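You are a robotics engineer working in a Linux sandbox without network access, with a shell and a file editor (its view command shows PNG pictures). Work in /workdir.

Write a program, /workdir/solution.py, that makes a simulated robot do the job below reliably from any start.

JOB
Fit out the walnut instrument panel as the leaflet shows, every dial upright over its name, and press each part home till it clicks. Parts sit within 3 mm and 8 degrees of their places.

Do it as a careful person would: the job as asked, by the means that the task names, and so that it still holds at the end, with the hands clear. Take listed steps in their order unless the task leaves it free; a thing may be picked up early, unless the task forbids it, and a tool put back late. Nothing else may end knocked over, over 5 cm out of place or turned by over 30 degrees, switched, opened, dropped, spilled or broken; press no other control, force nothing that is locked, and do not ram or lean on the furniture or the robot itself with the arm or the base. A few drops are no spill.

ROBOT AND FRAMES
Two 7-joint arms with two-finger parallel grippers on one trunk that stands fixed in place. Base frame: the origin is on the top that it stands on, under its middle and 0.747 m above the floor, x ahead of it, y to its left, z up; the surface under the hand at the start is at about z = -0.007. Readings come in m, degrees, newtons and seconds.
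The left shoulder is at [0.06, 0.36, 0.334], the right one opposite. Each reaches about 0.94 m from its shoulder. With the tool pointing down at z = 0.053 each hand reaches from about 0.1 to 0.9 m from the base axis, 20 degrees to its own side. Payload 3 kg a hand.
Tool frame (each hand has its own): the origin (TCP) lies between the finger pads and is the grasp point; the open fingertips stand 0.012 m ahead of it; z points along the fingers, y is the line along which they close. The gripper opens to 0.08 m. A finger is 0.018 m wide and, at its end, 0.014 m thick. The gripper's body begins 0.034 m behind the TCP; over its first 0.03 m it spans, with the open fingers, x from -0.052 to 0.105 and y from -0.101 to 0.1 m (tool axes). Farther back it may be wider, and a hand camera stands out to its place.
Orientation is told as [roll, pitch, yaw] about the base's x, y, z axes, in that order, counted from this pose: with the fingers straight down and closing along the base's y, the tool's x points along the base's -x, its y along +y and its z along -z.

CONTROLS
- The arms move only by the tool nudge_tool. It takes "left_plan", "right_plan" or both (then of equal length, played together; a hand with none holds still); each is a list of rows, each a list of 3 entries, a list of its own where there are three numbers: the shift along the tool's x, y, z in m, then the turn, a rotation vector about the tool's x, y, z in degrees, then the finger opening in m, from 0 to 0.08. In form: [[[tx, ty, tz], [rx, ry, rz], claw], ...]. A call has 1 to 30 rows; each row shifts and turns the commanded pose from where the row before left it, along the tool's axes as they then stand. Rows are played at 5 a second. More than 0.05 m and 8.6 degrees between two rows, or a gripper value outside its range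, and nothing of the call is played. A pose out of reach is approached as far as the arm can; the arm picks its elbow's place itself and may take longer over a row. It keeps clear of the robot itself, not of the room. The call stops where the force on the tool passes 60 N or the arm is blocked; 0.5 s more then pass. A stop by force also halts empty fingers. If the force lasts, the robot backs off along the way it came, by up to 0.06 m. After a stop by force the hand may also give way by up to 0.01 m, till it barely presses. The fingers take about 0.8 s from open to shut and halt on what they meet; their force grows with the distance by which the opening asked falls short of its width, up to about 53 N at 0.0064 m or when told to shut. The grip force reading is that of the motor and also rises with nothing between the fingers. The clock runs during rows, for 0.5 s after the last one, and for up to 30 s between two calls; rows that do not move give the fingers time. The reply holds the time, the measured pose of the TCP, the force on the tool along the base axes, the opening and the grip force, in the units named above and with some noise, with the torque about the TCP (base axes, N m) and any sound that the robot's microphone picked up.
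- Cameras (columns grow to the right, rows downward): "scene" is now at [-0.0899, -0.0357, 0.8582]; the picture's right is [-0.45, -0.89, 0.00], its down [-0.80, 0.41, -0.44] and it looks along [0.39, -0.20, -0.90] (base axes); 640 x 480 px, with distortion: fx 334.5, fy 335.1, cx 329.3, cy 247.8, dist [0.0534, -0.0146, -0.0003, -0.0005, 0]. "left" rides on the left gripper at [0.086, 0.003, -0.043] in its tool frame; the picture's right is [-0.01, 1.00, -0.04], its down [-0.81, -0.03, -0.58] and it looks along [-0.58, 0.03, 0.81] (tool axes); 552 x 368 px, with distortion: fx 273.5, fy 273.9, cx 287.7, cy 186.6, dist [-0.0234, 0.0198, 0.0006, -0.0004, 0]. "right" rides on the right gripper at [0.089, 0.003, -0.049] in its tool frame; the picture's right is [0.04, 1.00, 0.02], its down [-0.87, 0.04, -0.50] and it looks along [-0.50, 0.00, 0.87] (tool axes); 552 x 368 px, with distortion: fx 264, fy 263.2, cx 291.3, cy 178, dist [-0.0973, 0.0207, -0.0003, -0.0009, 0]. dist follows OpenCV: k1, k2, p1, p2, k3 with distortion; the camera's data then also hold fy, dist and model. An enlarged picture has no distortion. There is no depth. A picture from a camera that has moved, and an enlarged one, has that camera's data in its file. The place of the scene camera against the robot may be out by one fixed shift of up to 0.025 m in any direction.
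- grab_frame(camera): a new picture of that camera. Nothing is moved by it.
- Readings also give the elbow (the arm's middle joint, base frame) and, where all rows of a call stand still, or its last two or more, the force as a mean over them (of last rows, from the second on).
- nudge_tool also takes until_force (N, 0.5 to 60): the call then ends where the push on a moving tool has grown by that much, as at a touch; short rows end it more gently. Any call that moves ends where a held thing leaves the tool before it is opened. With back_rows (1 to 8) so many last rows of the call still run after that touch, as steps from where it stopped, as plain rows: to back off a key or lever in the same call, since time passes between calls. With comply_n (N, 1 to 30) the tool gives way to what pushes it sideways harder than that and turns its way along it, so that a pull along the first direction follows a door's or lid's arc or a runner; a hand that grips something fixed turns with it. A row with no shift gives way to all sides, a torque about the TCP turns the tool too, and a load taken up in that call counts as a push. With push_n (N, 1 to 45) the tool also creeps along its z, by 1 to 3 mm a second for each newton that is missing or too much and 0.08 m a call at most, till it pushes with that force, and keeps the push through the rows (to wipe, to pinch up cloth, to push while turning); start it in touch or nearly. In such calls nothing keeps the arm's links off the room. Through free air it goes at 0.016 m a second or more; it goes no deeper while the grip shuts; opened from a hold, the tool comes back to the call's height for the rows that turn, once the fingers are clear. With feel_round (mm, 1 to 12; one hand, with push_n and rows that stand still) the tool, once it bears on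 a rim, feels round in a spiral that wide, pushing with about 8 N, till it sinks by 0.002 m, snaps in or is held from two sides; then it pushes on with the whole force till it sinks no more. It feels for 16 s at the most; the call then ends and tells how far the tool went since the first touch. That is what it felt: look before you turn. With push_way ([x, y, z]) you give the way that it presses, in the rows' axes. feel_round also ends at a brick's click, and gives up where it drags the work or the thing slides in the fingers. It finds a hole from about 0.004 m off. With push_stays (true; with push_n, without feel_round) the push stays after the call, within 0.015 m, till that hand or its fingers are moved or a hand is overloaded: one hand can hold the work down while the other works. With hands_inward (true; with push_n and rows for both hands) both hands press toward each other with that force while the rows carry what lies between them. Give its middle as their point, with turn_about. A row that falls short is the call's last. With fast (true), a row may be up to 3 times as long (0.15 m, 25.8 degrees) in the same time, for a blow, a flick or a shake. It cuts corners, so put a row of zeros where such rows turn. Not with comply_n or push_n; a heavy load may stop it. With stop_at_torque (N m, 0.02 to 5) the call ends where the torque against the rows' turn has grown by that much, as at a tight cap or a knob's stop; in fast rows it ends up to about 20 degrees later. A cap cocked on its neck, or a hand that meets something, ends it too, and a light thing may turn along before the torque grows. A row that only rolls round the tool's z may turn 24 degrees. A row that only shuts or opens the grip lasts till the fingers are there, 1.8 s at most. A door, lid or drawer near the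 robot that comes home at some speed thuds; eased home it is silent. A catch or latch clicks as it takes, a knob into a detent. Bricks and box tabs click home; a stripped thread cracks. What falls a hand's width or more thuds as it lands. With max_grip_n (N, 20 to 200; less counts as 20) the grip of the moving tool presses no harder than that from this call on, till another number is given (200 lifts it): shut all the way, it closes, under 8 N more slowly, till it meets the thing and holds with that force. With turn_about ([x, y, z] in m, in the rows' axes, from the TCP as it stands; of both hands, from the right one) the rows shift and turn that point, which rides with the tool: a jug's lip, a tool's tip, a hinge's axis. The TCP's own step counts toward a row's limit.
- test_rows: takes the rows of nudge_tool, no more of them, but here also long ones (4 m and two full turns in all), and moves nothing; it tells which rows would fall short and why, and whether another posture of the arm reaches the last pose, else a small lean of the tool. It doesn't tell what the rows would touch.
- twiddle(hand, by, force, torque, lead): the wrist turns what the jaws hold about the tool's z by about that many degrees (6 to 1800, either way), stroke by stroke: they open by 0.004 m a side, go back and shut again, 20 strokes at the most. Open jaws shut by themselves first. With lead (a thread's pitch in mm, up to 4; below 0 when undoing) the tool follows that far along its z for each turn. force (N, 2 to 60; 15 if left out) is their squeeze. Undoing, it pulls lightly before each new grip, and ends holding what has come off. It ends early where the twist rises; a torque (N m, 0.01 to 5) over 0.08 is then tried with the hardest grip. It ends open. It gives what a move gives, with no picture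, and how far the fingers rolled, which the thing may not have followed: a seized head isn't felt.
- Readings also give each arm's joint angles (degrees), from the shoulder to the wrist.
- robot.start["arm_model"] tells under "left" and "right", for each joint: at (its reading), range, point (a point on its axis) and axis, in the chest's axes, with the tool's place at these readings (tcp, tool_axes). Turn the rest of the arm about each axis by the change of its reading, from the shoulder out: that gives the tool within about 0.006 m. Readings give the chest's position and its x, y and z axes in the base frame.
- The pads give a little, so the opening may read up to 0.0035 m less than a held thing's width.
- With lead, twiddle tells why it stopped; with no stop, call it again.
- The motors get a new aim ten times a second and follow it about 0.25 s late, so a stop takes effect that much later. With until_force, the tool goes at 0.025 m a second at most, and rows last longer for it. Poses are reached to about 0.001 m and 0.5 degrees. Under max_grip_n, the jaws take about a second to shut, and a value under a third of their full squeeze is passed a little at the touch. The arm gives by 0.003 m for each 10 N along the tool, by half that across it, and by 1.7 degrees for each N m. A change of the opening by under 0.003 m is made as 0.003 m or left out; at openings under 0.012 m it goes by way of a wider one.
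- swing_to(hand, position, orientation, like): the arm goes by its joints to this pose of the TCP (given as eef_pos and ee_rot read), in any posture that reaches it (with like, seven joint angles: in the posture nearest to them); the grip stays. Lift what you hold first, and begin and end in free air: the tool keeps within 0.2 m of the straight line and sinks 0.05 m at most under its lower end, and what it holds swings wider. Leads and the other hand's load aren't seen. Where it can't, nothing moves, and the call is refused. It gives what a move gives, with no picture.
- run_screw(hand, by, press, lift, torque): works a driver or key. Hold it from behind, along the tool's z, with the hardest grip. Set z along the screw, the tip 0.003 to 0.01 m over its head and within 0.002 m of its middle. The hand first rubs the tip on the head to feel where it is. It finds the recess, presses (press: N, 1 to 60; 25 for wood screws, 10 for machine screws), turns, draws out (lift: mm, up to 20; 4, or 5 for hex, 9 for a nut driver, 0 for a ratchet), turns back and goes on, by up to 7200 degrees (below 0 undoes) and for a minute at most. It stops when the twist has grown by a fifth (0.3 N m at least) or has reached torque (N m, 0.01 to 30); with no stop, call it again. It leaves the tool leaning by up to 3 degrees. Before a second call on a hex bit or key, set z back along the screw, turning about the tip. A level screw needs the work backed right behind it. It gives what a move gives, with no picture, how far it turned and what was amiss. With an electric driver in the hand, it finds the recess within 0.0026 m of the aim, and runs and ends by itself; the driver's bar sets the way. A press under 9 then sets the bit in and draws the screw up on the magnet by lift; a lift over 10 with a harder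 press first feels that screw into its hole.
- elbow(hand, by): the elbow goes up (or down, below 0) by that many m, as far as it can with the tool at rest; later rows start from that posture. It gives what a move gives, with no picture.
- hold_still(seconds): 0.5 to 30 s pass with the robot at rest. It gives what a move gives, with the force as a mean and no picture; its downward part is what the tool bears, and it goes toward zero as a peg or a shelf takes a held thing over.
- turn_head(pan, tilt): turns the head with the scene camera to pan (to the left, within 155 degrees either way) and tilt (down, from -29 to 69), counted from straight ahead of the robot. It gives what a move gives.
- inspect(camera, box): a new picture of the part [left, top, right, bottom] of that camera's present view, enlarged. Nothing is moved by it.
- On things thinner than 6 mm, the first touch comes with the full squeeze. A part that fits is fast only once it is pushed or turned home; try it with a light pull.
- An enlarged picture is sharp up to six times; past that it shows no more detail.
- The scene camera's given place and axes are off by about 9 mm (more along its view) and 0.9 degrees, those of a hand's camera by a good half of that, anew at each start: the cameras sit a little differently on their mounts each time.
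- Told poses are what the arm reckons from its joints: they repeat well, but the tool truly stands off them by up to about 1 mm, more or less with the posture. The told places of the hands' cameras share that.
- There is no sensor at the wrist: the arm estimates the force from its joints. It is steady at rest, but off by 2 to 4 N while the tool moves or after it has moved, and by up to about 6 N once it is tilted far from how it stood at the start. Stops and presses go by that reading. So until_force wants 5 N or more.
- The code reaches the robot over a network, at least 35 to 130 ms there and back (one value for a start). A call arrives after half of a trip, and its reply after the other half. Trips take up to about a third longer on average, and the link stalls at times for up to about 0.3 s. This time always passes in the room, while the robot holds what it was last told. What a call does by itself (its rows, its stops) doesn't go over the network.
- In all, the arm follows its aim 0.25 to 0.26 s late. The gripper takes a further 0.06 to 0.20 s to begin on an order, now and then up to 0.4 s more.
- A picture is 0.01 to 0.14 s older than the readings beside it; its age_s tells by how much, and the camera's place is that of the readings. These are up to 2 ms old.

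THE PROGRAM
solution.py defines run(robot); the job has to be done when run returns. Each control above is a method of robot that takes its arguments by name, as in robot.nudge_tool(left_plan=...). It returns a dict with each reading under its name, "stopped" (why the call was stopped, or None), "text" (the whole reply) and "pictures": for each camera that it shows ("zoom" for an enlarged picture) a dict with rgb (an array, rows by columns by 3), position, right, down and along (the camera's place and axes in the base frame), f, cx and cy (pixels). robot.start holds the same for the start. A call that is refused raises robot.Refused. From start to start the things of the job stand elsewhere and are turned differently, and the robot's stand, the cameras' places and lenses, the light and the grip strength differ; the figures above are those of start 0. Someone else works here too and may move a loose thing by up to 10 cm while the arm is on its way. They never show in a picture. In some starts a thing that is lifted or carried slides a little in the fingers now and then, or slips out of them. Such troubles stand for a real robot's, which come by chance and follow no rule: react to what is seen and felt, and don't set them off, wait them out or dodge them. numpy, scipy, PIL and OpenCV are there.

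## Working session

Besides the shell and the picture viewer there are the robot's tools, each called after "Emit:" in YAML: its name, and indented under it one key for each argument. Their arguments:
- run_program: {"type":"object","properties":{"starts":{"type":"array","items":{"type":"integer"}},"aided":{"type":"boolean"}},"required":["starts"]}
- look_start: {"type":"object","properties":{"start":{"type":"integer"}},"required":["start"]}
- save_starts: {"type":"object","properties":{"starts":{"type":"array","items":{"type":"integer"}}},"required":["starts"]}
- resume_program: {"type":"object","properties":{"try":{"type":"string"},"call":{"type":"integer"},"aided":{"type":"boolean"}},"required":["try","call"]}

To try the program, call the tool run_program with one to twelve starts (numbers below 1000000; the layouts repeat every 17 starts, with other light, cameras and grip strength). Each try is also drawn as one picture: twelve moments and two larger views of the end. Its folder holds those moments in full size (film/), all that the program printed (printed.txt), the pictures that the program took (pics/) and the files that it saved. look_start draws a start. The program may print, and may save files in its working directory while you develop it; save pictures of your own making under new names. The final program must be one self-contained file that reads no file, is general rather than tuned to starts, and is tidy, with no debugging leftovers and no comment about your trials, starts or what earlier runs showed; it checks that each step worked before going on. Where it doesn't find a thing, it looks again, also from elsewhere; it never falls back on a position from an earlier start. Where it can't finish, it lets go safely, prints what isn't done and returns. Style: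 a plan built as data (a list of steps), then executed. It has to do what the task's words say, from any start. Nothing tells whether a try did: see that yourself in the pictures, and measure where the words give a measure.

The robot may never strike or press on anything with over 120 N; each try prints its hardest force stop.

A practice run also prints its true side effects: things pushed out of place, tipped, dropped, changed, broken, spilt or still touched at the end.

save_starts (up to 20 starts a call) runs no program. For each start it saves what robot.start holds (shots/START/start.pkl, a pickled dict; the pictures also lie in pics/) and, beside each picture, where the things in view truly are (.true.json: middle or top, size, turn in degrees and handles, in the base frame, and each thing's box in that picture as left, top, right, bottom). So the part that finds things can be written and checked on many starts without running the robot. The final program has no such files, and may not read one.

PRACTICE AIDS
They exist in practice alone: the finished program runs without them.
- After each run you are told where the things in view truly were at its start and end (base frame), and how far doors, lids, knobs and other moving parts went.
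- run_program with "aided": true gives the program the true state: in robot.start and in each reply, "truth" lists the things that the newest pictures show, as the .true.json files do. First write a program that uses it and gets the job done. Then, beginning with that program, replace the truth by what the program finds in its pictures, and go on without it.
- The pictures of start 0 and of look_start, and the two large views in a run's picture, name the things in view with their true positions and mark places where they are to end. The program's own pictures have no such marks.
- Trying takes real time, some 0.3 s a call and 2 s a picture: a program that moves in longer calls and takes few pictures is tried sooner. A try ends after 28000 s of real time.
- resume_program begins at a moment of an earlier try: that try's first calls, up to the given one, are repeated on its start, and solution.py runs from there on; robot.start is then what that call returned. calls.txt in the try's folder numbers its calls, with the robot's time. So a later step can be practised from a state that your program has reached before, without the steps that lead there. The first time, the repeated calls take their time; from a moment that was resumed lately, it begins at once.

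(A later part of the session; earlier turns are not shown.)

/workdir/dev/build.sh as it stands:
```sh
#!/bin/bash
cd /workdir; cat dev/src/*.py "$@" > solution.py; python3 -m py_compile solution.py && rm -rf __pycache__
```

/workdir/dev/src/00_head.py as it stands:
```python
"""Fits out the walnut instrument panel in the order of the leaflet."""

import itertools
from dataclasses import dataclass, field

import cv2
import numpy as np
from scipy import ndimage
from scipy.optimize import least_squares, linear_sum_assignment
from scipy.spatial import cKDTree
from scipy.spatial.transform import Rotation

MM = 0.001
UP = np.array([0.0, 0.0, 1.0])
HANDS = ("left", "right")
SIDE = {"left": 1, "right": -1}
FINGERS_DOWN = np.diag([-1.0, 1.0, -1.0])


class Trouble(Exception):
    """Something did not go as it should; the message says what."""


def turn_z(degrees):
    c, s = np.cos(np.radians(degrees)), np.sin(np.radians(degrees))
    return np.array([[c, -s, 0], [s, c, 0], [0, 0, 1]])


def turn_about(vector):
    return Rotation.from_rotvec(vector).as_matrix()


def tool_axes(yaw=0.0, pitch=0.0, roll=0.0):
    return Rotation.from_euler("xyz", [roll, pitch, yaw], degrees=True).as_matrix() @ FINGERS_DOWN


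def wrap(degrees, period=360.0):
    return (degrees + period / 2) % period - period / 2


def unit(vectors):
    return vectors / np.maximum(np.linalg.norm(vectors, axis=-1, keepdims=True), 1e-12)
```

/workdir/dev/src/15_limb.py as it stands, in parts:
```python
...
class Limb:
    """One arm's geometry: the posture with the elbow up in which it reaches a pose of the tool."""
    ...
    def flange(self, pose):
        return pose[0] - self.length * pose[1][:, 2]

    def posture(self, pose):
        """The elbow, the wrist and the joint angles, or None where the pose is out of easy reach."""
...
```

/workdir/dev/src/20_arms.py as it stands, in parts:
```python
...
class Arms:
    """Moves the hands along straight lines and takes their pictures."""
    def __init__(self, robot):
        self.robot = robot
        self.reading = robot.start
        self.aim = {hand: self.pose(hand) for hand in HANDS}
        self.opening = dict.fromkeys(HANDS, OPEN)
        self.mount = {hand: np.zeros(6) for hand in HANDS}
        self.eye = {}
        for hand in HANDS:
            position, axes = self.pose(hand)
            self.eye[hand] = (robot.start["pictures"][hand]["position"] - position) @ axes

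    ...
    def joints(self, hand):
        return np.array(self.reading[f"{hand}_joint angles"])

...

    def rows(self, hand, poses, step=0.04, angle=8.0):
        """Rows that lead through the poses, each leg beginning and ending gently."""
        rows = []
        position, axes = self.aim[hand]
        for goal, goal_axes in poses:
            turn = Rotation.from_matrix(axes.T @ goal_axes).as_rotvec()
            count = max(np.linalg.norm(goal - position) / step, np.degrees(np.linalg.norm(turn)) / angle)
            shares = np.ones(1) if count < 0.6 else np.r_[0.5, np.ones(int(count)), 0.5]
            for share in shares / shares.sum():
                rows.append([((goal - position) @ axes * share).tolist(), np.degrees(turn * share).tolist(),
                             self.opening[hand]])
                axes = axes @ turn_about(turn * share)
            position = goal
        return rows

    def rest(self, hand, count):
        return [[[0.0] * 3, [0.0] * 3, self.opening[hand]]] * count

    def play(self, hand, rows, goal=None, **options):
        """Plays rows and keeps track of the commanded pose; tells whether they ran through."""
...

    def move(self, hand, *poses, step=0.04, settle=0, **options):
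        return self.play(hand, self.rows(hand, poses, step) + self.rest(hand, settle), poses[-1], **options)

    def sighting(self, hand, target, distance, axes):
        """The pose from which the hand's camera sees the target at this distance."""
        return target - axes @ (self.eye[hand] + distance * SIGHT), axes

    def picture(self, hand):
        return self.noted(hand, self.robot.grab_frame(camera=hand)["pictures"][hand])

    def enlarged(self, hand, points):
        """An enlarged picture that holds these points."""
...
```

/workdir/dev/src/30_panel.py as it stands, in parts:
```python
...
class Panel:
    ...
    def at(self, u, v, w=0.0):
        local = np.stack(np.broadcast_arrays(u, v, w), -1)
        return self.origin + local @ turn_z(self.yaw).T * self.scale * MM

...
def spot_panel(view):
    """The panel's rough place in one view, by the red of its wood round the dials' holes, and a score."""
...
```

View /workdir/v/a.png

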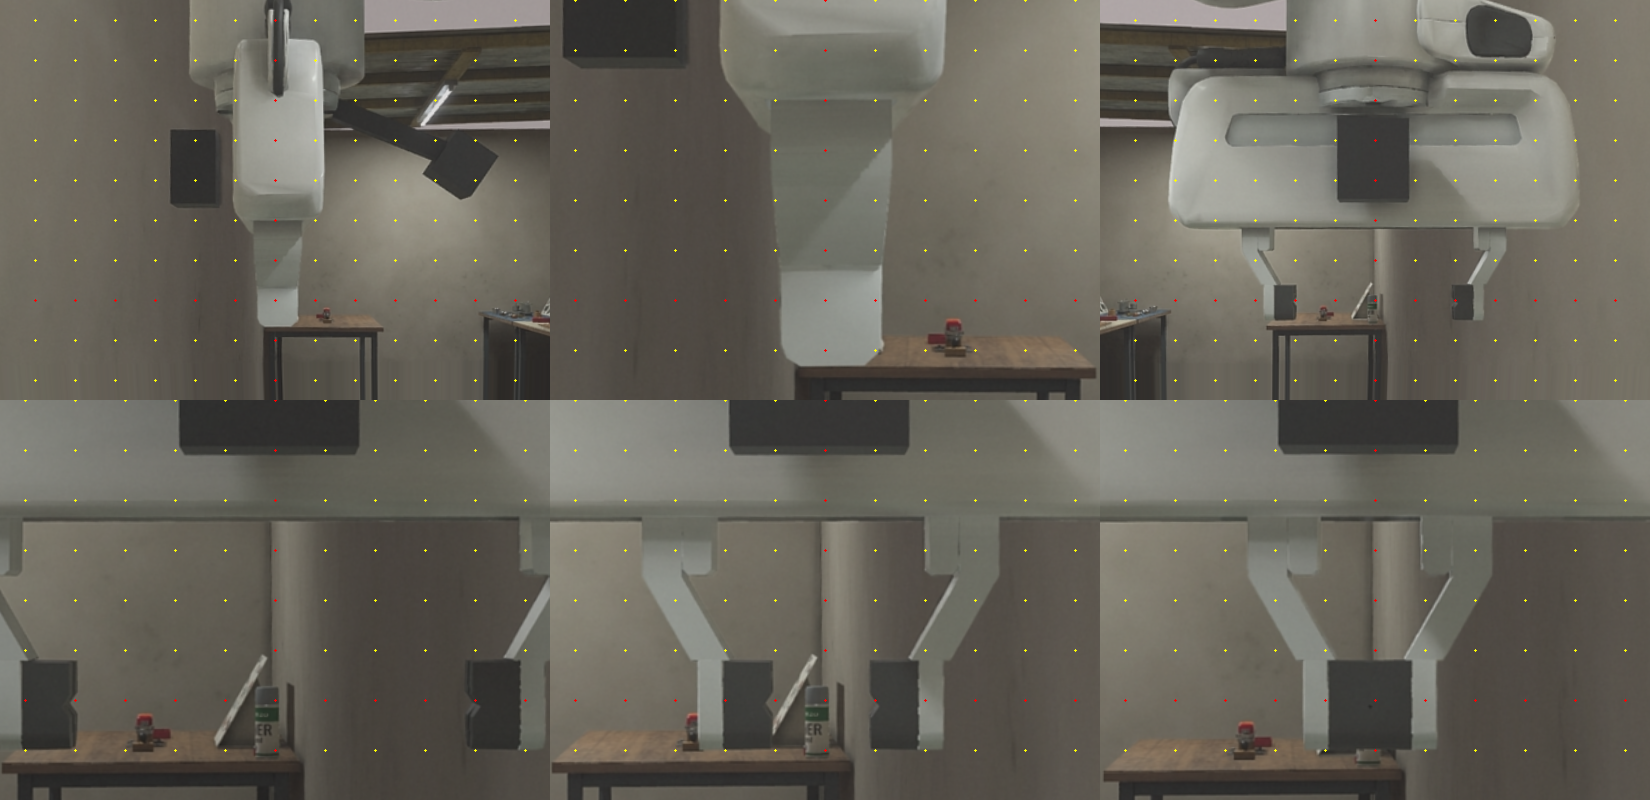

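```bash
cd /workdir; python3 - <<'EOF'
p='/workdir/dev/src/20_arms.py'; s=open(p).read()
a=s.index("    def rows("); b=s.index("    def rest(")
s=s[:a]+'''    def rows(self, hand, legs, step):
        """Rows that lead along the legs (a pose or a list of poses each), easing in and out of each."""
        rows = []
        position, axes = self.aim[hand]
        for leg in legs:
            points, frames = map(np.array, zip((position, axes), *(leg if isinstance(leg, list) else [leg])))
            turns = Rotation.from_matrix(frames)
            lengths = np.maximum(np.linalg.norm(np.diff(points, axis=0), axis=1) / step,
                                 np.degrees((turns[:-1].inv() * turns[1:]).magnitude()) / 8.0)
            marks = np.r_[0, np.cumsum(lengths + 1e-6)]
            shares = np.ones(1) if marks[-1] < 0.6 else np.r_[0.5, np.ones(int(marks[-1])), 0.5]
            for mark in np.minimum(np.cumsum(shares) / shares.sum(), 1) * marks[-1]:
                point = np.array([np.interp(mark, marks, column) for column in points.T])
                frame = Slerp(marks, turns)(mark).as_matrix()
                turn = Rotation.from_matrix(axes.T @ frame).as_rotvec(degrees=True)
                rows.append([((point - position) @ axes).tolist(), turn.tolist(), self.opening[hand]])
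                position, axes = point, frame
        return rows

'''+s[b:]
s=s.replace('''    def move(self, hand, *poses, step=0.04, settle=0, **options):
        return self.play(hand, self.rows(hand, poses, step) + self.rest(hand, settle), poses[-1], **options)
''','''    def move(self, hand, *legs, step=0.045, settle=0, **options):
        goal = legs[-1][-1] if isinstance(legs[-1], list) else legs[-1]
        return self.play(hand, self.rows(hand, legs, step) + self.rest(hand, settle), goal, **options)
''')
s=s.replace('''        self.eye = {}
''','''        chest = np.array(robot.start["chest position"])
        self.limb = {hand: Limb(robot.start["arm_model"][hand], chest) for hand in HANDS}
        self.eye = {}
''')
open(p,'w').write(s)
p='/workdir/dev/src/00_head.py'; s=open(p).read()
s=s.replace("import Rotation","import Rotation, Slerp")
s=s.replace('''def wrap(''','''def tool_angles(axes):
    """Yaw, pitch and roll."""
    return Rotation.from_matrix(axes @ FINGERS_DOWN).as_euler("xyz", degrees=True)[::-1]


def raised(pose, height):
    return pose[0] + height * UP, pose[1]


def wrap(''')
open(p,'w').write(s)
EOF
cat > dev/src/40_room.py <<'EOF'
# ---------------------------------------------------------------- free room

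def hand_boxes(eye, opening):
    """The gripper as boxes (low corner, high corner) in tool axes, mirrored in y."""
    y = opening / 2
    return np.array([[[-0.009, y, -0.008], [0.009, y + 0.015, 0.012]],
                     [[-0.0105, y + 0.008, -0.017], [0.0105, y + 0.021, -0.008]],
                     [[-0.0105, y + 0.01, -0.035], [0.0105, y + 0.027, -0.017]],
                     [[-0.022, 0, -0.115], [0.022, 0.103, -0.034]],
                     [[-0.053, 0, -0.11], [0, 0.018, -0.044]],
                     [[0, 0, -0.11], [eye[0] + 0.028, 0.021, eye[2] + 0.008]],
                     [[-0.07, 0, -0.29], [0.07, 0.085, -0.108]]])


def clearance(points, pose, boxes, posture=None):
    """The least distance from the points to the gripper and, given its posture, the forearm."""
    local = (points - pose[0]) @ pose[1]
    local[:, 1] = np.abs(local[:, 1])
    local = local[(np.abs(local[:, 0]) < 0.17) & (local[:, 1] < 0.15) & (local[:, 2] < 0.12)][:, None]
    outside = np.maximum(boxes[:, 0] - local, local - boxes[:, 1])
    gaps = np.linalg.norm(np.maximum(outside, 0), axis=-1) + np.minimum(outside.max(-1, initial=-1), 0)
    least = gaps.min(initial=0.04)
    if posture is not None:
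        elbow, wrist, _ = posture
        aside = 0.055 * unit(np.cross(UP, elbow - wrist))
        balls = [wrist + share * (elbow - wrist) + side * aside
                 for share in np.linspace(0, 1, 8) for side in ((-1, 0, 1) if share < 0.35 else (0,))]
        tall = points[points[:, 2] > min(wrist[2], elbow[2]) - 0.11]
        least = min(least, np.linalg.norm(tall[:, None] - balls, axis=-1).min(initial=1) - 0.07)
    return float(least)


def level_route(limb, start, goal):
    """Poses from start to goal that keep off the arm's own shoulder and turn the way the wrist allows."""
    ends = np.array([limb.flange(pose) - limb.shoulder for pose in (start, goal)])[:, :2]
    angles = np.array([tool_angles(pose[1]) for pose in (start, goal)])
    easy = -45 * np.sign(limb.shoulder[1])
    angles[:, 0] = easy + wrap(angles[:, 0] - np.degrees(np.arctan2(ends[:, 1], ends[:, 0])) - easy)
    count = int(max(np.linalg.norm(ends[1] - ends[0]) / 0.015, np.ptp(angles, axis=0).max() / 6)) + 2
    radii = np.minimum(np.linalg.norm(ends, axis=1), 0.34)
    poses = []
    for share in np.linspace(0, 1, count):
        blend = np.array([1 - share, share])
        spot = blend @ ends
        spot = unit(spot) * max(np.linalg.norm(spot), blend @ radii)
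        yaw, pitch, roll = blend @ angles
        axes = tool_axes(yaw + np.degrees(np.arctan2(spot[1], spot[0])), pitch, roll)
        position = np.r_[limb.shoulder[:2] + spot + limb.length * axes[:2, 2], blend @ [start[0][2], goal[0][2]]]
        poses.append((position, axes))
    return poses


def arched(poses, lifts):
    """The poses raised into one arch that gives each at least its lift."""
    heights = np.array([pose[0][2] for pose in poses])
    needed = ndimage.maximum_filter1d(np.where(np.array(lifts) > 0, heights + lifts, 0), 5)
    needed = np.maximum(needed, heights)
    arch = np.minimum(np.maximum.accumulate(needed), np.maximum.accumulate(needed[::-1])[::-1])
    return [raised(pose, lift) for pose, lift in zip(poses, arch - heights)]


EOF
cat > dev/src/70_job.py <<'EOF'
# ---------------------------------------------------------------- the work

ABOVE_ALL = 0.38


class Fitter:
    def __init__(self, robot):
        self.arms = Arms(robot)
        self.panel = None
        self.views = []

    def travel(self, hand, goal, settle=2):
        poses = level_route(self.arms.limb[hand], self.arms.aim[hand], goal)
        poses = arched(poses, [max(0, ABOVE_ALL - pose[0][2]) for pose in poses])
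        ok = self.arms.move(hand, poses[0], poses, goal, settle=settle)
        post=self.arms.limb[hand].posture(goal)
        if not ok or post is None or abs(post[0][2]-self.arms.reading[hand+'_elbow'][2])>0.03: print(hand, goal[0].round(2), ok, self.arms.joints(hand), post and post[2].round())
        return ok

    def park(self, hand):
        self.travel(hand, (np.array([0.31, 0.43 * SIDE[hand], 0.70]), tool_axes(0, 18)))

    def within_reach(self, hand, pose, radius=0.6):
        limb = self.arms.limb[hand]
        out = (limb.flange(pose) - limb.shoulder) * [1, 1, 0]
        return pose[0] + unit(out) * np.clip(np.linalg.norm(out), 0.3, radius) - out, pose[1]

    def survey(self):
        arms = self.arms
        spots = []
        for hand in sorted(HANDS, key=lambda hand: -SIDE[hand] * arms.pose(hand)[0][1]):
            self.park(hand)
            self.views.append(arms.picture(hand))
            spots.append(spot_panel(self.views[-1]))
        score, panel = max(spots, key=lambda spot: spot[0])
        print(round(score,2), panel)
        self.panel = panel
        self.wide, self.near, self.cal = {}, {}, []
        for hand in HANDS:
            side = -SIDE[hand]
            self.wide[hand], self.near[hand] = [], []
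            for u, v, pitch in ((360, -70, 22), (260, -70, 22), (260, 30, 20), (360, 30, 20), (360, 130, 12), (260, 130, 12)):
                axes = tool_axes(panel.yaw + 90, pitch)
                eye = panel.at(side * u, v) * [1, 1, 0] + 0.54 * UP
                self.travel(hand, self.within_reach(hand, (eye - axes @ arms.eye[hand], axes)))
                self.wide[hand].append(arms.picture(hand))
                middle = 1.25 * v + 35
                self.near[hand].append(arms.enlarged(hand, panel.at(side * np.array([150, 500, 150, 500]), middle + np.array([-150, -150, 150, 150]), -40)))
            shoulder = arms.limb[hand].shoulder
            middle = min((-90, 0, 90), key=lambda u: abs(np.linalg.norm((panel.at(u, 0) - shoulder)[:2]) - 0.45))
            corners = panel.at(middle + np.array([-125, 125, -125, 125]), np.array([-85, -85, 85, 85]))
            for turn, pitch, distance in ((-50, 22, 0.42), (10, 10, 0.4), (70, 22, 0.42)):
                axes = tool_axes(panel.yaw + 90 + side * turn, pitch)
                self.travel(hand, self.within_reach(hand, arms.sighting(hand, panel.at(middle, 0), distance, axes), 0.68))
                self.cal.append(arms.enlarged(hand, corners))
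            for turn in (80, 15, -50):
                pose = self.within_reach(hand,(panel.at(middle, -30, 0) + 0.09 * UP, tool_axes(panel.yaw + 90 + side * turn, 0)),0.74)
                if not arms.move(hand, pose, settle=2): print('short', arms.reading['text'][-330:-100])
                self.cal.append(arms.picture(hand))
                self.cal.append(arms.enlarged(hand, panel.at(middle + np.array([-85, 85, -85, 85]), np.array([-75, -75, 20, 20]))))
            self.park(hand)
EOF
cat > dev/x2.py <<'EOF'
import pickle
def run(robot):
    f=Fitter(robot); f.survey()
    D=lambda L:[v.__dict__ for v in L]
    st={k:v for k,v in robot.start.items()}
    pickle.dump(dict(start=st,panel=f.panel.__dict__,top=D(f.views),wide={h:D(v) for h,v in f.wide.items()},near={h:D(v) for h,v in f.near.items()},cal=D(f.cal)),open('survey.pkl','wb'))
EOF
dev/build.sh dev/x2.py
```

```text
(no output)
```

Emit:
run_program:
  starts: [0,9]
  aided: true

```text
start 0: the program ran to its end; ended at 88 s after 72 calls; force stops 0; side effects: none; picture: runs/011_start0/film.png
truly, at the start (base frame, m): cream choke pull middle [0.475, 0.138, 0.028], turned 159.0 degrees; fuel gauge middle [0.318, 0.177, 0.015], turned -110.0 degrees; oil gauge middle [0.593, 0.035, 0.019], turned -87.0 degrees; dash clock middle [0.297, 0.074, 0.024], turned -97.0 degrees; water gauge middle [0.204, 0.147, 0.017], turned -79.0 degrees; volt gauge middle [0.401, 0.073, 0.021], turned -81.0 degrees; green warning jewel middle [0.216, -0.576, 0.02], turned 33.0 degrees; red warning jewel middle [0.162, -0.656, 0.02], turned 128.0 degrees; blue warning jewel middle [0.126, -0.632, 0.02], turned 149.0 degrees; yellow warning jewel middle [0.181, -0.552, 0.02], turned 151.0 degrees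; orange warning jewel middle [0.153, -0.592, 0.02], turned 110.0 degrees; green warning jewel middle [0.189, -0.616, 0.02], turned 2.0 degrees; black dash rocker middle [0.308, -0.573, 0.011], turned -66.0 degrees; red dash rocker middle [0.324, -0.623, 0.011], turned 102.0 degrees; black dash rocker middle [0.324, -0.675, 0.011], turned 67.0 degrees; black dash rocker middle [0.532, -0.488, 0.011], turned -149.0 degrees
truly, at the end (base frame, m): cream choke pull middle [0.475, 0.138, 0.028], turned 159.0 degrees; fuel gauge middle [0.318, 0.177, 0.015], turned -110.0 degrees; oil gauge middle [0.593, 0.035, 0.019], turned -87.0 degrees; dash clock middle [0.297, 0.074, 0.024], turned -97.0 degrees; water gauge middle [0.204, 0.147, 0.017], turned -79.0 degrees; volt gauge middle [0.401, 0.073, 0.021], turned -81.0 degrees; green warning jewel middle [0.216, -0.576, 0.02], turned 33.0 degrees; red warning jewel middle [0.162, -0.656, 0.02], turned 128.0 degrees; blue warning jewel middle [0.126, -0.632, 0.02], turned 149.0 degrees; yellow warning jewel middle [0.181, -0.552, 0.02], turned 151.0 degrees; orange warning jewel middle [0.153, -0.592, 0.02], turned 110.0 degrees; green warning jewel middle [0.189, -0.616, 0.02], turned 2.0 degrees; black dash rocker middle [0.308, -0.573, 0.011], turned -66.0 degrees; red dash rocker middle [0.324, -0.623, 0.011], turned 102.0 degrees; black dash rocker middle [0.324, -0.675, 0.011], turned 67.0 degrees; black dash rocker middle [0.532, -0.488, 0.011], turned -149.0 degrees
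0.76 Panel(origin=array([ 0.303, -0.229,  0.065]), yaw=np.float64(-90.0), scale=np.float64(1.0850000000000002))
right [ 0.29 -0.51  0.46] True [-72.2 -47.2  31.6 133.    5.4 103.5 -51.9] [-24. -38.  -1. 133. -10. 105. -26.]
right [ 0.34 -0.18  0.41] True [-54.3 -66.5  45.9 137.2  52.1 117.9  28.1] [ 20. -38.   0. 143.  21.  83.  66.]
right [ 0.3  -0.14  0.39] True [-34.4 -67.6  48.8 137.9  42.1 106.8 -14.4] [ 42. -36.  -2. 142.   4.  82.  30.]
right [ 0.33 -0.07  0.41] True [-31.8 -48.5  62.  121.2  23.8 100.8 -54. ] [ 53. -16.  -2. 123.  -7.  94. -18.]

start 9: the program ran to its end; ended at 87 s after 72 calls; force stops 0; side effects: none; picture: runs/011_start9/film.png
truly, at the start (base frame, m): cream choke pull middle [0.647, 0.461, 0.031], turned 83.0 degrees; fuel gauge middle [0.537, 0.491, 0.019], turned -71.0 degrees; oil gauge middle [0.384, 0.56, 0.023], turned -124.0 degrees; dash clock middle [0.325, 0.486, 0.027], turned -74.0 degrees; water gauge middle [0.24, 0.541, 0.021], turned -82.0 degrees; volt gauge middle [0.46, 0.461, 0.025], turned -75.0 degrees; green warning jewel middle [0.266, -0.115, 0.024], turned 12.0 degrees; red warning jewel middle [0.279, -0.21, 0.024], turned -117.0 degrees; blue warning jewel middle [0.272, -0.162, 0.024], turned -163.0 degrees; yellow warning jewel middle [0.237, -0.215, 0.024], turned 0.0 degrees; orange warning jewel middle [0.23, -0.168, 0.024], turned 24.0 degrees; green warning jewel middle [0.224, -0.12, 0.024], turned -115.0 degrees; red dash rocker middle [0.397, -0.183, 0.015], turned -68.0 degrees; black dash rocker middle [0.373, -0.253, 0.015], turned -96.0 degrees; black dash rocker middle [0.464, -0.038, 0.015], turned -119.0 degrees; chrome choke ferrule middle [0.656, 0.503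, 0.035], turned 47.0 degrees
truly, at the end (base frame, m): cream choke pull middle [0.647, 0.461, 0.031], turned 83.0 degrees; fuel gauge middle [0.537, 0.491, 0.019], turned -71.0 degrees; oil gauge middle [0.384, 0.56, 0.023], turned -124.0 degrees; dash clock middle [0.325, 0.486, 0.027], turned -74.0 degrees; water gauge middle [0.24, 0.541, 0.021], turned -82.0 degrees; volt gauge middle [0.46, 0.461, 0.025], turned -75.0 degrees; green warning jewel middle [0.266, -0.115, 0.024], turned 12.0 degrees; red warning jewel middle [0.279, -0.21, 0.024], turned -117.0 degrees; blue warning jewel middle [0.272, -0.162, 0.024], turned -163.0 degrees; yellow warning jewel middle [0.237, -0.215, 0.024], turned 0.0 degrees; orange warning jewel middle [0.23, -0.168, 0.024], turned 24.0 degrees; green warning jewel middle [0.224, -0.12, 0.024], turned -115.0 degrees; black dash rocker middle [0.398, -0.11, 0.015], turned -104.0 degrees; red dash rocker middle [0.397, -0.183, 0.015], turned -68.0 degrees; black dash rocker middle [0.373, -0.253, 0.015], turned -96.0 degrees; black dash rocker middle [0.464, -0.038, 0.015], turned -119.0 degrees
0.73 Panel(origin=array([0.336, 0.182, 0.065]), yaw=np.float64(-94.0), scale=np.float64(1.0850000000000002))
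```

```bash
cd /workdir; du -sh runs/011*; df -h . | tail -1
```

```text
44M	runs/011_start0
45M	runs/011_start9
/dev/vda        252G  1.8G   80G   3% /
```

Emit:
run_program:
  starts: [1,2,3,4,5,6,7,8]
  aided: true

```text
start 1: the program ran to its end; ended at 92 s after 72 calls; force stops 0; side effects: none; picture: runs/012_start1/film.png
truly, at the start (base frame, m): cream choke pull middle [0.162, 0.102, 0.024], turned 37.0 degrees; oil gauge middle [0.444, 0.11, 0.016], turned -106.0 degrees; dash clock middle [0.198, 0.222, 0.02], turned -90.0 degrees; water gauge middle [0.487, 0.214, 0.014], turned -79.0 degrees; green warning jewel middle [0.267, -0.608, 0.017], turned 61.0 degrees; red warning jewel middle [0.239, -0.558, 0.017], turned 127.0 degrees; blue warning jewel middle [0.285, -0.525, 0.017], turned 131.0 degrees; yellow warning jewel middle [0.248, -0.516, 0.017], turned 172.0 degrees; orange warning jewel middle [0.276, -0.566, 0.017], turned -110.0 degrees; green warning jewel middle [0.23, -0.6, 0.017], turned -130.0 degrees; black dash rocker middle [0.392, -0.49, 0.009], turned -51.0 degrees; red dash rocker middle [0.415, -0.603, 0.009], turned -72.0 degrees; black dash rocker middle [0.466, -0.553, 0.009], turned -59.0 degrees; black dash rocker middle [0.463, -0.34, 0.009], turned -99.0 degrees; fluted dash knob middle [0.607, -0.458, 0.002], turned -103.0 degrees; fluted dash knob middle [0.527, -0.531, 0.002], turned -122.0 degrees
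truly, at the end (base frame, m): cream choke pull middle [0.162, 0.102, 0.024], turned 37.0 degrees; fuel gauge middle [0.331, 0.179, 0.013], turned -112.0 degrees; oil gauge middle [0.444, 0.11, 0.016], turned -106.0 degrees; dash clock middle [0.198, 0.222, 0.02], turned -90.0 degrees; water gauge middle [0.487, 0.214, 0.014], turned -79.0 degrees; volt gauge middle [0.318, 0.106, 0.018], turned -54.0 degrees; green warning jewel middle [0.267, -0.608, 0.017], turned 61.0 degrees; red warning jewel middle [0.239, -0.558, 0.017], turned 127.0 degrees; blue warning jewel middle [0.285, -0.525, 0.017], turned 131.0 degrees; yellow warning jewel middle [0.248, -0.516, 0.017], turned 172.0 degrees; orange warning jewel middle [0.276, -0.566, 0.017], turned -110.0 degrees; green warning jewel middle [0.23, -0.6, 0.017], turned -130.0 degrees; black dash rocker middle [0.392, -0.49, 0.009], turned -51.0 degrees; red dash rocker middle [0.415, -0.603, 0.009], turned -72.0 degrees; black dash rocker middle [0.466, -0.553, 0.009], turned -59.0 degrees; black dash rocker middle [0.463, -0.34, 0.009], turned -99.0 degrees
0.75 Panel(origin=array([ 0.312, -0.187,  0.065]), yaw=np.float64(-86.0), scale=np.float64(0.9850000000000001))
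left [0.31 0.43 0.7 ] True [ 63.3 -37.7 -35.1  81.1 -17.6 145.   23.9] [ -9. -24.  -1.  83.  -6. 138. -14.]

start 2: the program ran to its end; ended at 91 s after 72 calls; force stops 0; side effects: none; picture: runs/012_start2/film.png
truly, at the start (base frame, m): cream choke pull middle [0.537, 0.379, 0.027], turned 19.0 degrees; fuel gauge middle [0.318, 0.433, 0.016], turned -60.0 degrees; oil gauge middle [0.204, 0.362, 0.02], turned -64.0 degrees; dash clock middle [0.216, 0.291, 0.023], turned -72.0 degrees; water gauge middle [0.463, 0.321, 0.018], turned -100.0 degrees; volt gauge middle [0.34, 0.331, 0.021], turned -87.0 degrees; green warning jewel middle [0.325, -0.323, 0.021], turned -152.0 degrees; red warning jewel middle [0.362, -0.327, 0.021], turned 54.0 degrees; blue warning jewel middle [0.367, -0.285, 0.021], turned 19.0 degrees; yellow warning jewel middle [0.33, -0.281, 0.021], turned -29.0 degrees; orange warning jewel middle [0.358, -0.368, 0.021], turned -35.0 degrees; green warning jewel middle [0.321, -0.364, 0.021], turned -143.0 degrees; black dash rocker middle [0.431, -0.242, 0.013], turned -91.0 degrees; red dash rocker middle [0.431, -0.293, 0.013], turned -107.0 degrees; black dash rocker middle [0.422, -0.362, 0.013], turned -61.0 degrees; black dash rocker middle [0.522, -0.253, 0.013], turned -118.0 degrees
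truly, at the end (base frame, m): cream choke pull middle [0.537, 0.379, 0.027], turned 19.0 degrees; fuel gauge middle [0.318, 0.433, 0.016], turned -60.0 degrees; oil gauge middle [0.204, 0.362, 0.02], turned -64.0 degrees; dash clock middle [0.216, 0.291, 0.023], turned -72.0 degrees; water gauge middle [0.463, 0.321, 0.018], turned -100.0 degrees; volt gauge middle [0.34, 0.331, 0.021], turned -87.0 degrees; green warning jewel middle [0.325, -0.323, 0.021], turned -152.0 degrees; red warning jewel middle [0.362, -0.327, 0.021], turned 54.0 degrees; blue warning jewel middle [0.367, -0.285, 0.021], turned 19.0 degrees; yellow warning jewel middle [0.33, -0.281, 0.021], turned -29.0 degrees; orange warning jewel middle [0.358, -0.368, 0.021], turned -35.0 degrees; green warning jewel middle [0.321, -0.364, 0.021], turned -143.0 degrees; black dash rocker middle [0.431, -0.242, 0.013], turned -91.0 degrees; red dash rocker middle [0.431, -0.293, 0.013], turned -107.0 degrees; black dash rocker middle [0.422, -0.362, 0.013], turned -61.0 degrees; black dash rocker middle [0.522, -0.253, 0.013], turned -118.0 degrees
0.71 Panel(origin=array([0.303, 0.005, 0.065]), yaw=np.float64(-88.0), scale=np.float64(0.935))

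start 3: the program ran to its end; ended at 88 s after 72 calls; force stops 0; side effects: none; picture: runs/012_start3/film.png
truly, at the start (base frame, m): fuel gauge middle [0.496, 0.195, 0.016], turned -101.0 degrees; dash clock middle [0.41, 0.148, 0.023], turned -99.0 degrees; water gauge middle [0.518, 0.04, 0.018], turned -85.0 degrees; volt gauge middle [0.341, 0.086, 0.022], turned -66.0 degrees; green warning jewel middle [0.231, -0.581, 0.021], turned 87.0 degrees; red warning jewel middle [0.261, -0.613, 0.021], turned -55.0 degrees; blue warning jewel middle [0.232, -0.639, 0.021], turned -34.0 degrees; yellow warning jewel middle [0.262, -0.671, 0.021], turned -131.0 degrees; orange warning jewel middle [0.291, -0.645, 0.021], turned -159.0 degrees; green warning jewel middle [0.202, -0.607, 0.021], turned -130.0 degrees; black dash rocker middle [0.541, -0.487, 0.012], turned -113.0 degrees; red dash rocker middle [0.361, -0.567, 0.012], turned 97.0 degrees; black dash rocker middle [0.36, -0.611, 0.012], turned -83.0 degrees; black dash rocker middle [0.417, -0.636, 0.012], turned 77.0 degrees; chrome choke ferrule middle [0.272, 0.092, 0.031], turned 89.0 degrees; fluted dash knob middle [0.556, -0.553, 0.005], turned -67.0 degrees
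truly, at the end (base frame, m): cream choke pull middle [0.263, 0.054, 0.027], turned -130.0 degrees; fuel gauge middle [0.496, 0.195, 0.016], turned -101.0 degrees; oil gauge middle [0.164, 0.075, 0.02], turned -117.0 degrees; dash clock middle [0.41, 0.148, 0.023], turned -99.0 degrees; water gauge middle [0.518, 0.04, 0.018], turned -85.0 degrees; volt gauge middle [0.341, 0.086, 0.022], turned -66.0 degrees; green warning jewel middle [0.231, -0.581, 0.021], turned 87.0 degrees; red warning jewel middle [0.261, -0.613, 0.021], turned -55.0 degrees; blue warning jewel middle [0.232, -0.639, 0.021], turned -34.0 degrees; yellow warning jewel middle [0.262, -0.671, 0.021], turned -131.0 degrees; orange warning jewel middle [0.291, -0.645, 0.021], turned -159.0 degrees; green warning jewel middle [0.202, -0.607, 0.021], turned -130.0 degrees; black dash rocker middle [0.541, -0.487, 0.012], turned -113.0 degrees; red dash rocker middle [0.361, -0.567, 0.012], turned 97.0 degrees; black dash rocker middle [0.36, -0.611, 0.012], turned -83.0 degrees; black dash rocker middle [0.417, -0.636, 0.012], turned 77.0 degrees
0.75 Panel(origin=array([ 0.288, -0.232,  0.065]), yaw=np.float64(-86.0), scale=np.float64(0.9850000000000001))

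start 4: the program ran to its end; ended at 86 s after 72 calls; force stops 0; side effects: none; picture: runs/012_start4/film.png
truly, at the start (base frame, m): cream choke pull middle [0.442, 0.53, 0.034], turned -100.0 degrees; oil gauge middle [0.365, 0.443, 0.025], turned -130.0 degrees; dash clock middle [0.28, 0.432, 0.03], turned -91.0 degrees; water gauge middle [0.273, 0.571, 0.023], turned -89.0 degrees; volt gauge middle [0.534, 0.385, 0.027], turned -86.0 degrees; green warning jewel middle [0.237, -0.243, 0.026], turned 77.0 degrees; red warning jewel middle [0.236, -0.194, 0.026], turned 7.0 degrees; blue warning jewel middle [0.194, -0.244, 0.026], turned -149.0 degrees; yellow warning jewel middle [0.239, -0.292, 0.026], turned -17.0 degrees; orange warning jewel middle [0.193, -0.195, 0.026], turned -143.0 degrees; green warning jewel middle [0.195, -0.293, 0.026], turned -115.0 degrees; black dash rocker middle [0.336, -0.245, 0.017], turned 64.0 degrees; red dash rocker middle [0.339, -0.176, 0.017], turned 71.0 degrees; black dash rocker middle [0.314, -0.323, 0.017], turned -136.0 degrees; black dash rocker middle [0.432, -0.164, 0.017], turned -96.0 degrees; chrome choke ferrule middle [0.454, 0.571, 0.038], turned -2.0 degrees
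truly, at the end (base frame, m): cream choke pull middle [0.442, 0.53, 0.034], turned -100.0 degrees; fuel gauge middle [0.18, 0.474, 0.021], turned -104.0 degrees; oil gauge middle [0.365, 0.443, 0.025], turned -130.0 degrees; dash clock middle [0.28, 0.432, 0.03], turned -91.0 degrees; water gauge middle [0.273, 0.571, 0.023], turned -89.0 degrees; volt gauge middle [0.534, 0.385, 0.027], turned -86.0 degrees; green warning jewel middle [0.237, -0.243, 0.026], turned 77.0 degrees; red warning jewel middle [0.236, -0.194, 0.026], turned 7.0 degrees; blue warning jewel middle [0.194, -0.244, 0.026], turned -149.0 degrees; yellow warning jewel middle [0.239, -0.292, 0.026], turned -17.0 degrees; orange warning jewel middle [0.193, -0.195, 0.026], turned -143.0 degrees; green warning jewel middle [0.195, -0.293, 0.026], turned -115.0 degrees; black dash rocker middle [0.336, -0.245, 0.017], turned 64.0 degrees; red dash rocker middle [0.339, -0.176, 0.017], turned 71.0 degrees; black dash rocker middle [0.314, -0.323, 0.017], turned -136.0 degrees; black dash rocker middle [0.432, -0.164, 0.017], turned -96.0 degrees
0.74 Panel(origin=array([0.276, 0.137, 0.065]), yaw=np.float64(-92.0), scale=np.float64(1.0850000000000002))
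left [0.31 0.09 0.41] True [-16.  -45.6  38.9 138.3  45.2  93.4  56. ] [ 37. -34.  -0. 141.  22.  76.  78.]
left [0.27 0.04 0.39] True [ -3.2 -40.9  44.7 133.8  30.6  88.7  15.7] [ 55. -27.  -1. 136.   6.  79.  40.]

start 5: the program ran to its end; ended at 89 s after 72 calls; force stops 0; side effects: none; picture: runs/012_start5/film.png
truly, at the start (base frame, m): cream choke pull middle [0.209, 0.26, 0.031], turned 133.0 degrees; fuel gauge middle [0.394, 0.279, 0.019], turned -78.0 degrees; oil gauge middle [0.231, 0.192, 0.023], turned -143.0 degrees; dash clock middle [0.465, 0.199, 0.027], turned -97.0 degrees; water gauge middle [0.143, 0.212, 0.021], turned -120.0 degrees; volt gauge middle [0.335, 0.147, 0.025], turned -58.0 degrees; green warning jewel middle [0.263, -0.474, 0.024], turned -151.0 degrees; red warning jewel middle [0.324, -0.538, 0.024], turned -44.0 degrees; blue warning jewel middle [0.265, -0.533, 0.024], turned 112.0 degrees; yellow warning jewel middle [0.234, -0.501, 0.024], turned -56.0 degrees; orange warning jewel middle [0.293, -0.506, 0.024], turned -5.0 degrees; green warning jewel middle [0.295, -0.565, 0.024], turned -144.0 degrees; black dash rocker middle [0.404, -0.568, 0.016], turned -79.0 degrees; red dash rocker middle [0.369, -0.429, 0.016], turned -115.0 degrees; black dash rocker middle [0.438, -0.514, 0.016], turned -107.0 degrees; black dash rocker middle [0.559, -0.429, 0.016], turned -86.0 degrees
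truly, at the end (base frame, m): cream choke pull middle [0.209, 0.26, 0.031], turned 133.0 degrees; fuel gauge middle [0.394, 0.279, 0.019], turned -78.0 degrees; oil gauge middle [0.231, 0.192, 0.023], turned -143.0 degrees; dash clock middle [0.465, 0.199, 0.027], turned -97.0 degrees; water gauge middle [0.143, 0.212, 0.021], turned -120.0 degrees; volt gauge middle [0.335, 0.147, 0.025], turned -58.0 degrees; green warning jewel middle [0.263, -0.474, 0.024], turned -151.0 degrees; red warning jewel middle [0.324, -0.538, 0.024], turned -44.0 degrees; blue warning jewel middle [0.265, -0.533, 0.024], turned 112.0 degrees; yellow warning jewel middle [0.234, -0.501, 0.024], turned -56.0 degrees; orange warning jewel middle [0.293, -0.506, 0.024], turned -5.0 degrees; green warning jewel middle [0.295, -0.565, 0.024], turned -144.0 degrees; black dash rocker middle [0.404, -0.568, 0.016], turned -79.0 degrees; red dash rocker middle [0.369, -0.429, 0.016], turned -115.0 degrees; black dash rocker middle [0.438, -0.514, 0.016], turned -107.0 degrees; black dash rocker middle [0.559, -0.429, 0.016], turned -86.0 degrees
0.75 Panel(origin=array([ 0.294, -0.142,  0.065]), yaw=np.float64(-84.0), scale=np.float64(1.0100000000000002))

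start 6: the program ran to its end; ended at 90 s after 72 calls; force stops 0; side effects: none; picture: runs/012_start6/film.png
truly, at the start (base frame, m): cream choke pull middle [0.479, 0.482, 0.026], turned 138.0 degrees; fuel gauge middle [0.618, 0.467, 0.014], turned -59.0 degrees; oil gauge middle [0.313, 0.591, 0.018], turned -131.0 degrees; dash clock middle [0.194, 0.488, 0.022], turned -82.0 degrees; water gauge middle [0.215, 0.581, 0.016], turned -109.0 degrees; volt gauge middle [0.408, 0.47, 0.02], turned -57.0 degrees; green warning jewel middle [0.189, -0.101, 0.019], turned -135.0 degrees; red warning jewel middle [0.167, -0.139, 0.019], turned -131.0 degrees; blue warning jewel middle [0.222, -0.12, 0.019], turned -167.0 degrees; yellow warning jewel middle [0.179, -0.196, 0.019], turned -109.0 degrees; orange warning jewel middle [0.2, -0.158, 0.019], turned -106.0 degrees; black dash rocker middle [0.317, -0.134, 0.011], turned -84.0 degrees; red dash rocker middle [0.376, -0.169, 0.011], turned -97.0 degrees; black dash rocker middle [0.402, -0.228, 0.011], turned -77.0 degrees; black dash rocker middle [0.49, -0.141, 0.011], turned -131.0 degrees; chrome choke ferrule middle [0.494, 0.446, 0.029], turned 76.0 degrees
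truly, at the end (base frame, m): cream choke pull middle [0.479, 0.482, 0.026], turned 138.0 degrees; fuel gauge middle [0.618, 0.467, 0.014], turned -59.0 degrees; oil gauge middle [0.313, 0.591, 0.018], turned -131.0 degrees; dash clock middle [0.194, 0.488, 0.022], turned -82.0 degrees; water gauge middle [0.215, 0.581, 0.016], turned -109.0 degrees; volt gauge middle [0.408, 0.47, 0.02], turned -57.0 degrees; green warning jewel middle [0.189, -0.101, 0.019], turned -135.0 degrees; red warning jewel middle [0.167, -0.139, 0.019], turned -131.0 degrees; blue warning jewel middle [0.222, -0.12, 0.019], turned -167.0 degrees; yellow warning jewel middle [0.179, -0.196, 0.019], turned -109.0 degrees; orange warning jewel middle [0.2, -0.158, 0.019], turned -106.0 degrees; green warning jewel middle [0.145, -0.177, 0.019], turned -120.0 degrees; black dash rocker middle [0.317, -0.134, 0.011], turned -84.0 degrees; red dash rocker middle [0.376, -0.169, 0.011], turned -97.0 degrees; black dash rocker middle [0.402, -0.228, 0.011], turned -77.0 degrees; black dash rocker middle [0.49, -0.141, 0.011], turned -131.0 degrees
0.75 Panel(origin=array([0.315, 0.188, 0.065]), yaw=np.float64(-92.0), scale=np.float64(0.9850000000000001))

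start 7: the program ran to its end; ended at 87 s after 72 calls; force stops 0; side effects: none; picture: runs/012_start7/film.png
truly, at the start (base frame, m): cream choke pull middle [0.278, 0.401, 0.025], turned -165.0 degrees; fuel gauge middle [0.362, 0.419, 0.013], turned -58.0 degrees; oil gauge middle [0.582, 0.354, 0.017], turned -120.0 degrees; dash clock middle [0.196, 0.316, 0.021], turned -86.0 degrees; water gauge middle [0.477, 0.316, 0.015], turned -97.0 degrees; volt gauge middle [0.376, 0.289, 0.019], turned -49.0 degrees; green warning jewel middle [0.344, -0.298, 0.018], turned -80.0 degrees; red warning jewel middle [0.343, -0.343, 0.018], turned -93.0 degrees; blue warning jewel middle [0.342, -0.389, 0.018], turned 0.0 degrees; yellow warning jewel middle [0.383, -0.344, 0.018], turned -180.0 degrees; orange warning jewel middle [0.382, -0.39, 0.018], turned -39.0 degrees; green warning jewel middle [0.384, -0.299, 0.018], turned -115.0 degrees; black dash rocker middle [0.464, -0.428, 0.01], turned 91.0 degrees; red dash rocker middle [0.44, -0.264, 0.01], turned 100.0 degrees; black dash rocker middle [0.458, -0.343, 0.01], turned -48.0 degrees; black dash rocker middle [0.506, -0.24, 0.01], turned -78.0 degrees
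truly, at the end (base frame, m): cream choke pull middle [0.278, 0.401, 0.025], turned -165.0 degrees; fuel gauge middle [0.362, 0.419, 0.013], turned -58.0 degrees; dash clock middle [0.196, 0.316, 0.021], turned -86.0 degrees; water gauge middle [0.477, 0.316, 0.015], turned -97.0 degrees; volt gauge middle [0.376, 0.289, 0.019], turned -49.0 degrees; green warning jewel middle [0.344, -0.298, 0.018], turned -80.0 degrees; red warning jewel middle [0.343, -0.343, 0.018], turned -93.0 degrees; blue warning jewel middle [0.342, -0.389, 0.018], turned 0.0 degrees; yellow warning jewel middle [0.383, -0.344, 0.018], turned -180.0 degrees; orange warning jewel middle [0.382, -0.39, 0.018], turned -39.0 degrees; green warning jewel middle [0.384, -0.299, 0.018], turned -115.0 degrees; black dash rocker middle [0.464, -0.428, 0.01], turned 91.0 degrees; red dash rocker middle [0.44, -0.264, 0.01], turned 100.0 degrees; black dash rocker middle [0.458, -0.343, 0.01], turned -48.0 degrees; black dash rocker middle [0.506, -0.24, 0.01], turned -78.0 degrees; chrome choke ferrule middle [0.241, 0.386, 0.029], turned -118.0 degrees
0.73 Panel(origin=array([ 0.324, -0.001,  0.065]), yaw=np.float64(-86.0), scale=np.float64(1.0100000000000002))

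start 8: the program ran to its end; ended at 94 s after 72 calls; force stops 0; side effects: none; picture: runs/012_start8/film.png
truly, at the start (base frame, m): cream choke pull middle [0.493, 0.042, 0.025], turned 137.0 degrees; fuel gauge middle [0.415, 0.106, 0.012], turned -97.0 degrees; oil gauge middle [0.481, 0.258, 0.017], turned -100.0 degrees; water gauge middle [0.18, 0.122, 0.014], turned -62.0 degrees; green warning jewel middle [0.265, -0.501, 0.018], turned 44.0 degrees; red warning jewel middle [0.267, -0.549, 0.018], turned -14.0 degrees; blue warning jewel middle [0.313, -0.596, 0.018], turned 30.0 degrees; yellow warning jewel middle [0.31, -0.547, 0.018], turned 171.0 degrees; orange warning jewel middle [0.308, -0.499, 0.018], turned 116.0 degrees; green warning jewel middle [0.27, -0.598, 0.018], turned -152.0 degrees; black dash rocker middle [0.45, -0.456, 0.008], turned -76.0 degrees; red dash rocker middle [0.452, -0.571, 0.008], turned -98.0 degrees; black dash rocker middle [0.436, -0.518, 0.008], turned -113.0 degrees; black dash rocker middle [0.561, -0.469, 0.008], turned -141.0 degrees; chrome choke ferrule middle [0.536, 0.045, 0.029], turned 135.0 degrees; fluted dash knob middle [0.586, -0.515, 0.0], turned -81.0 degrees
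truly, at the end (base frame, m): cream choke pull middle [0.493, 0.042, 0.025], turned 137.0 degrees; fuel gauge middle [0.415, 0.106, 0.012], turned -97.0 degrees; oil gauge middle [0.481, 0.258, 0.017], turned -100.0 degrees; dash clock middle [0.295, 0.114, 0.021], turned -79.0 degrees; water gauge middle [0.18, 0.122, 0.014], turned -62.0 degrees; volt gauge middle [0.358, 0.227, 0.019], turned -72.0 degrees; green warning jewel middle [0.265, -0.501, 0.018], turned 44.0 degrees; red warning jewel middle [0.267, -0.549, 0.018], turned -14.0 degrees; blue warning jewel middle [0.313, -0.596, 0.018], turned 30.0 degrees; yellow warning jewel middle [0.31, -0.547, 0.018], turned 171.0 degrees; orange warning jewel middle [0.308, -0.499, 0.018], turned 116.0 degrees; green warning jewel middle [0.27, -0.598, 0.018], turned -152.0 degrees; black dash rocker middle [0.45, -0.456, 0.008], turned -76.0 degrees; red dash rocker middle [0.452, -0.571, 0.008], turned -98.0 degrees; black dash rocker middle [0.436, -0.518, 0.008], turned -113.0 degrees; black dash rocker middle [0.561, -0.469, 0.008], turned -141.0 degrees
0.72 Panel(origin=array([ 0.336, -0.187,  0.065]), yaw=np.float64(-88.0), scale=np.float64(1.1100000000000003))
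```

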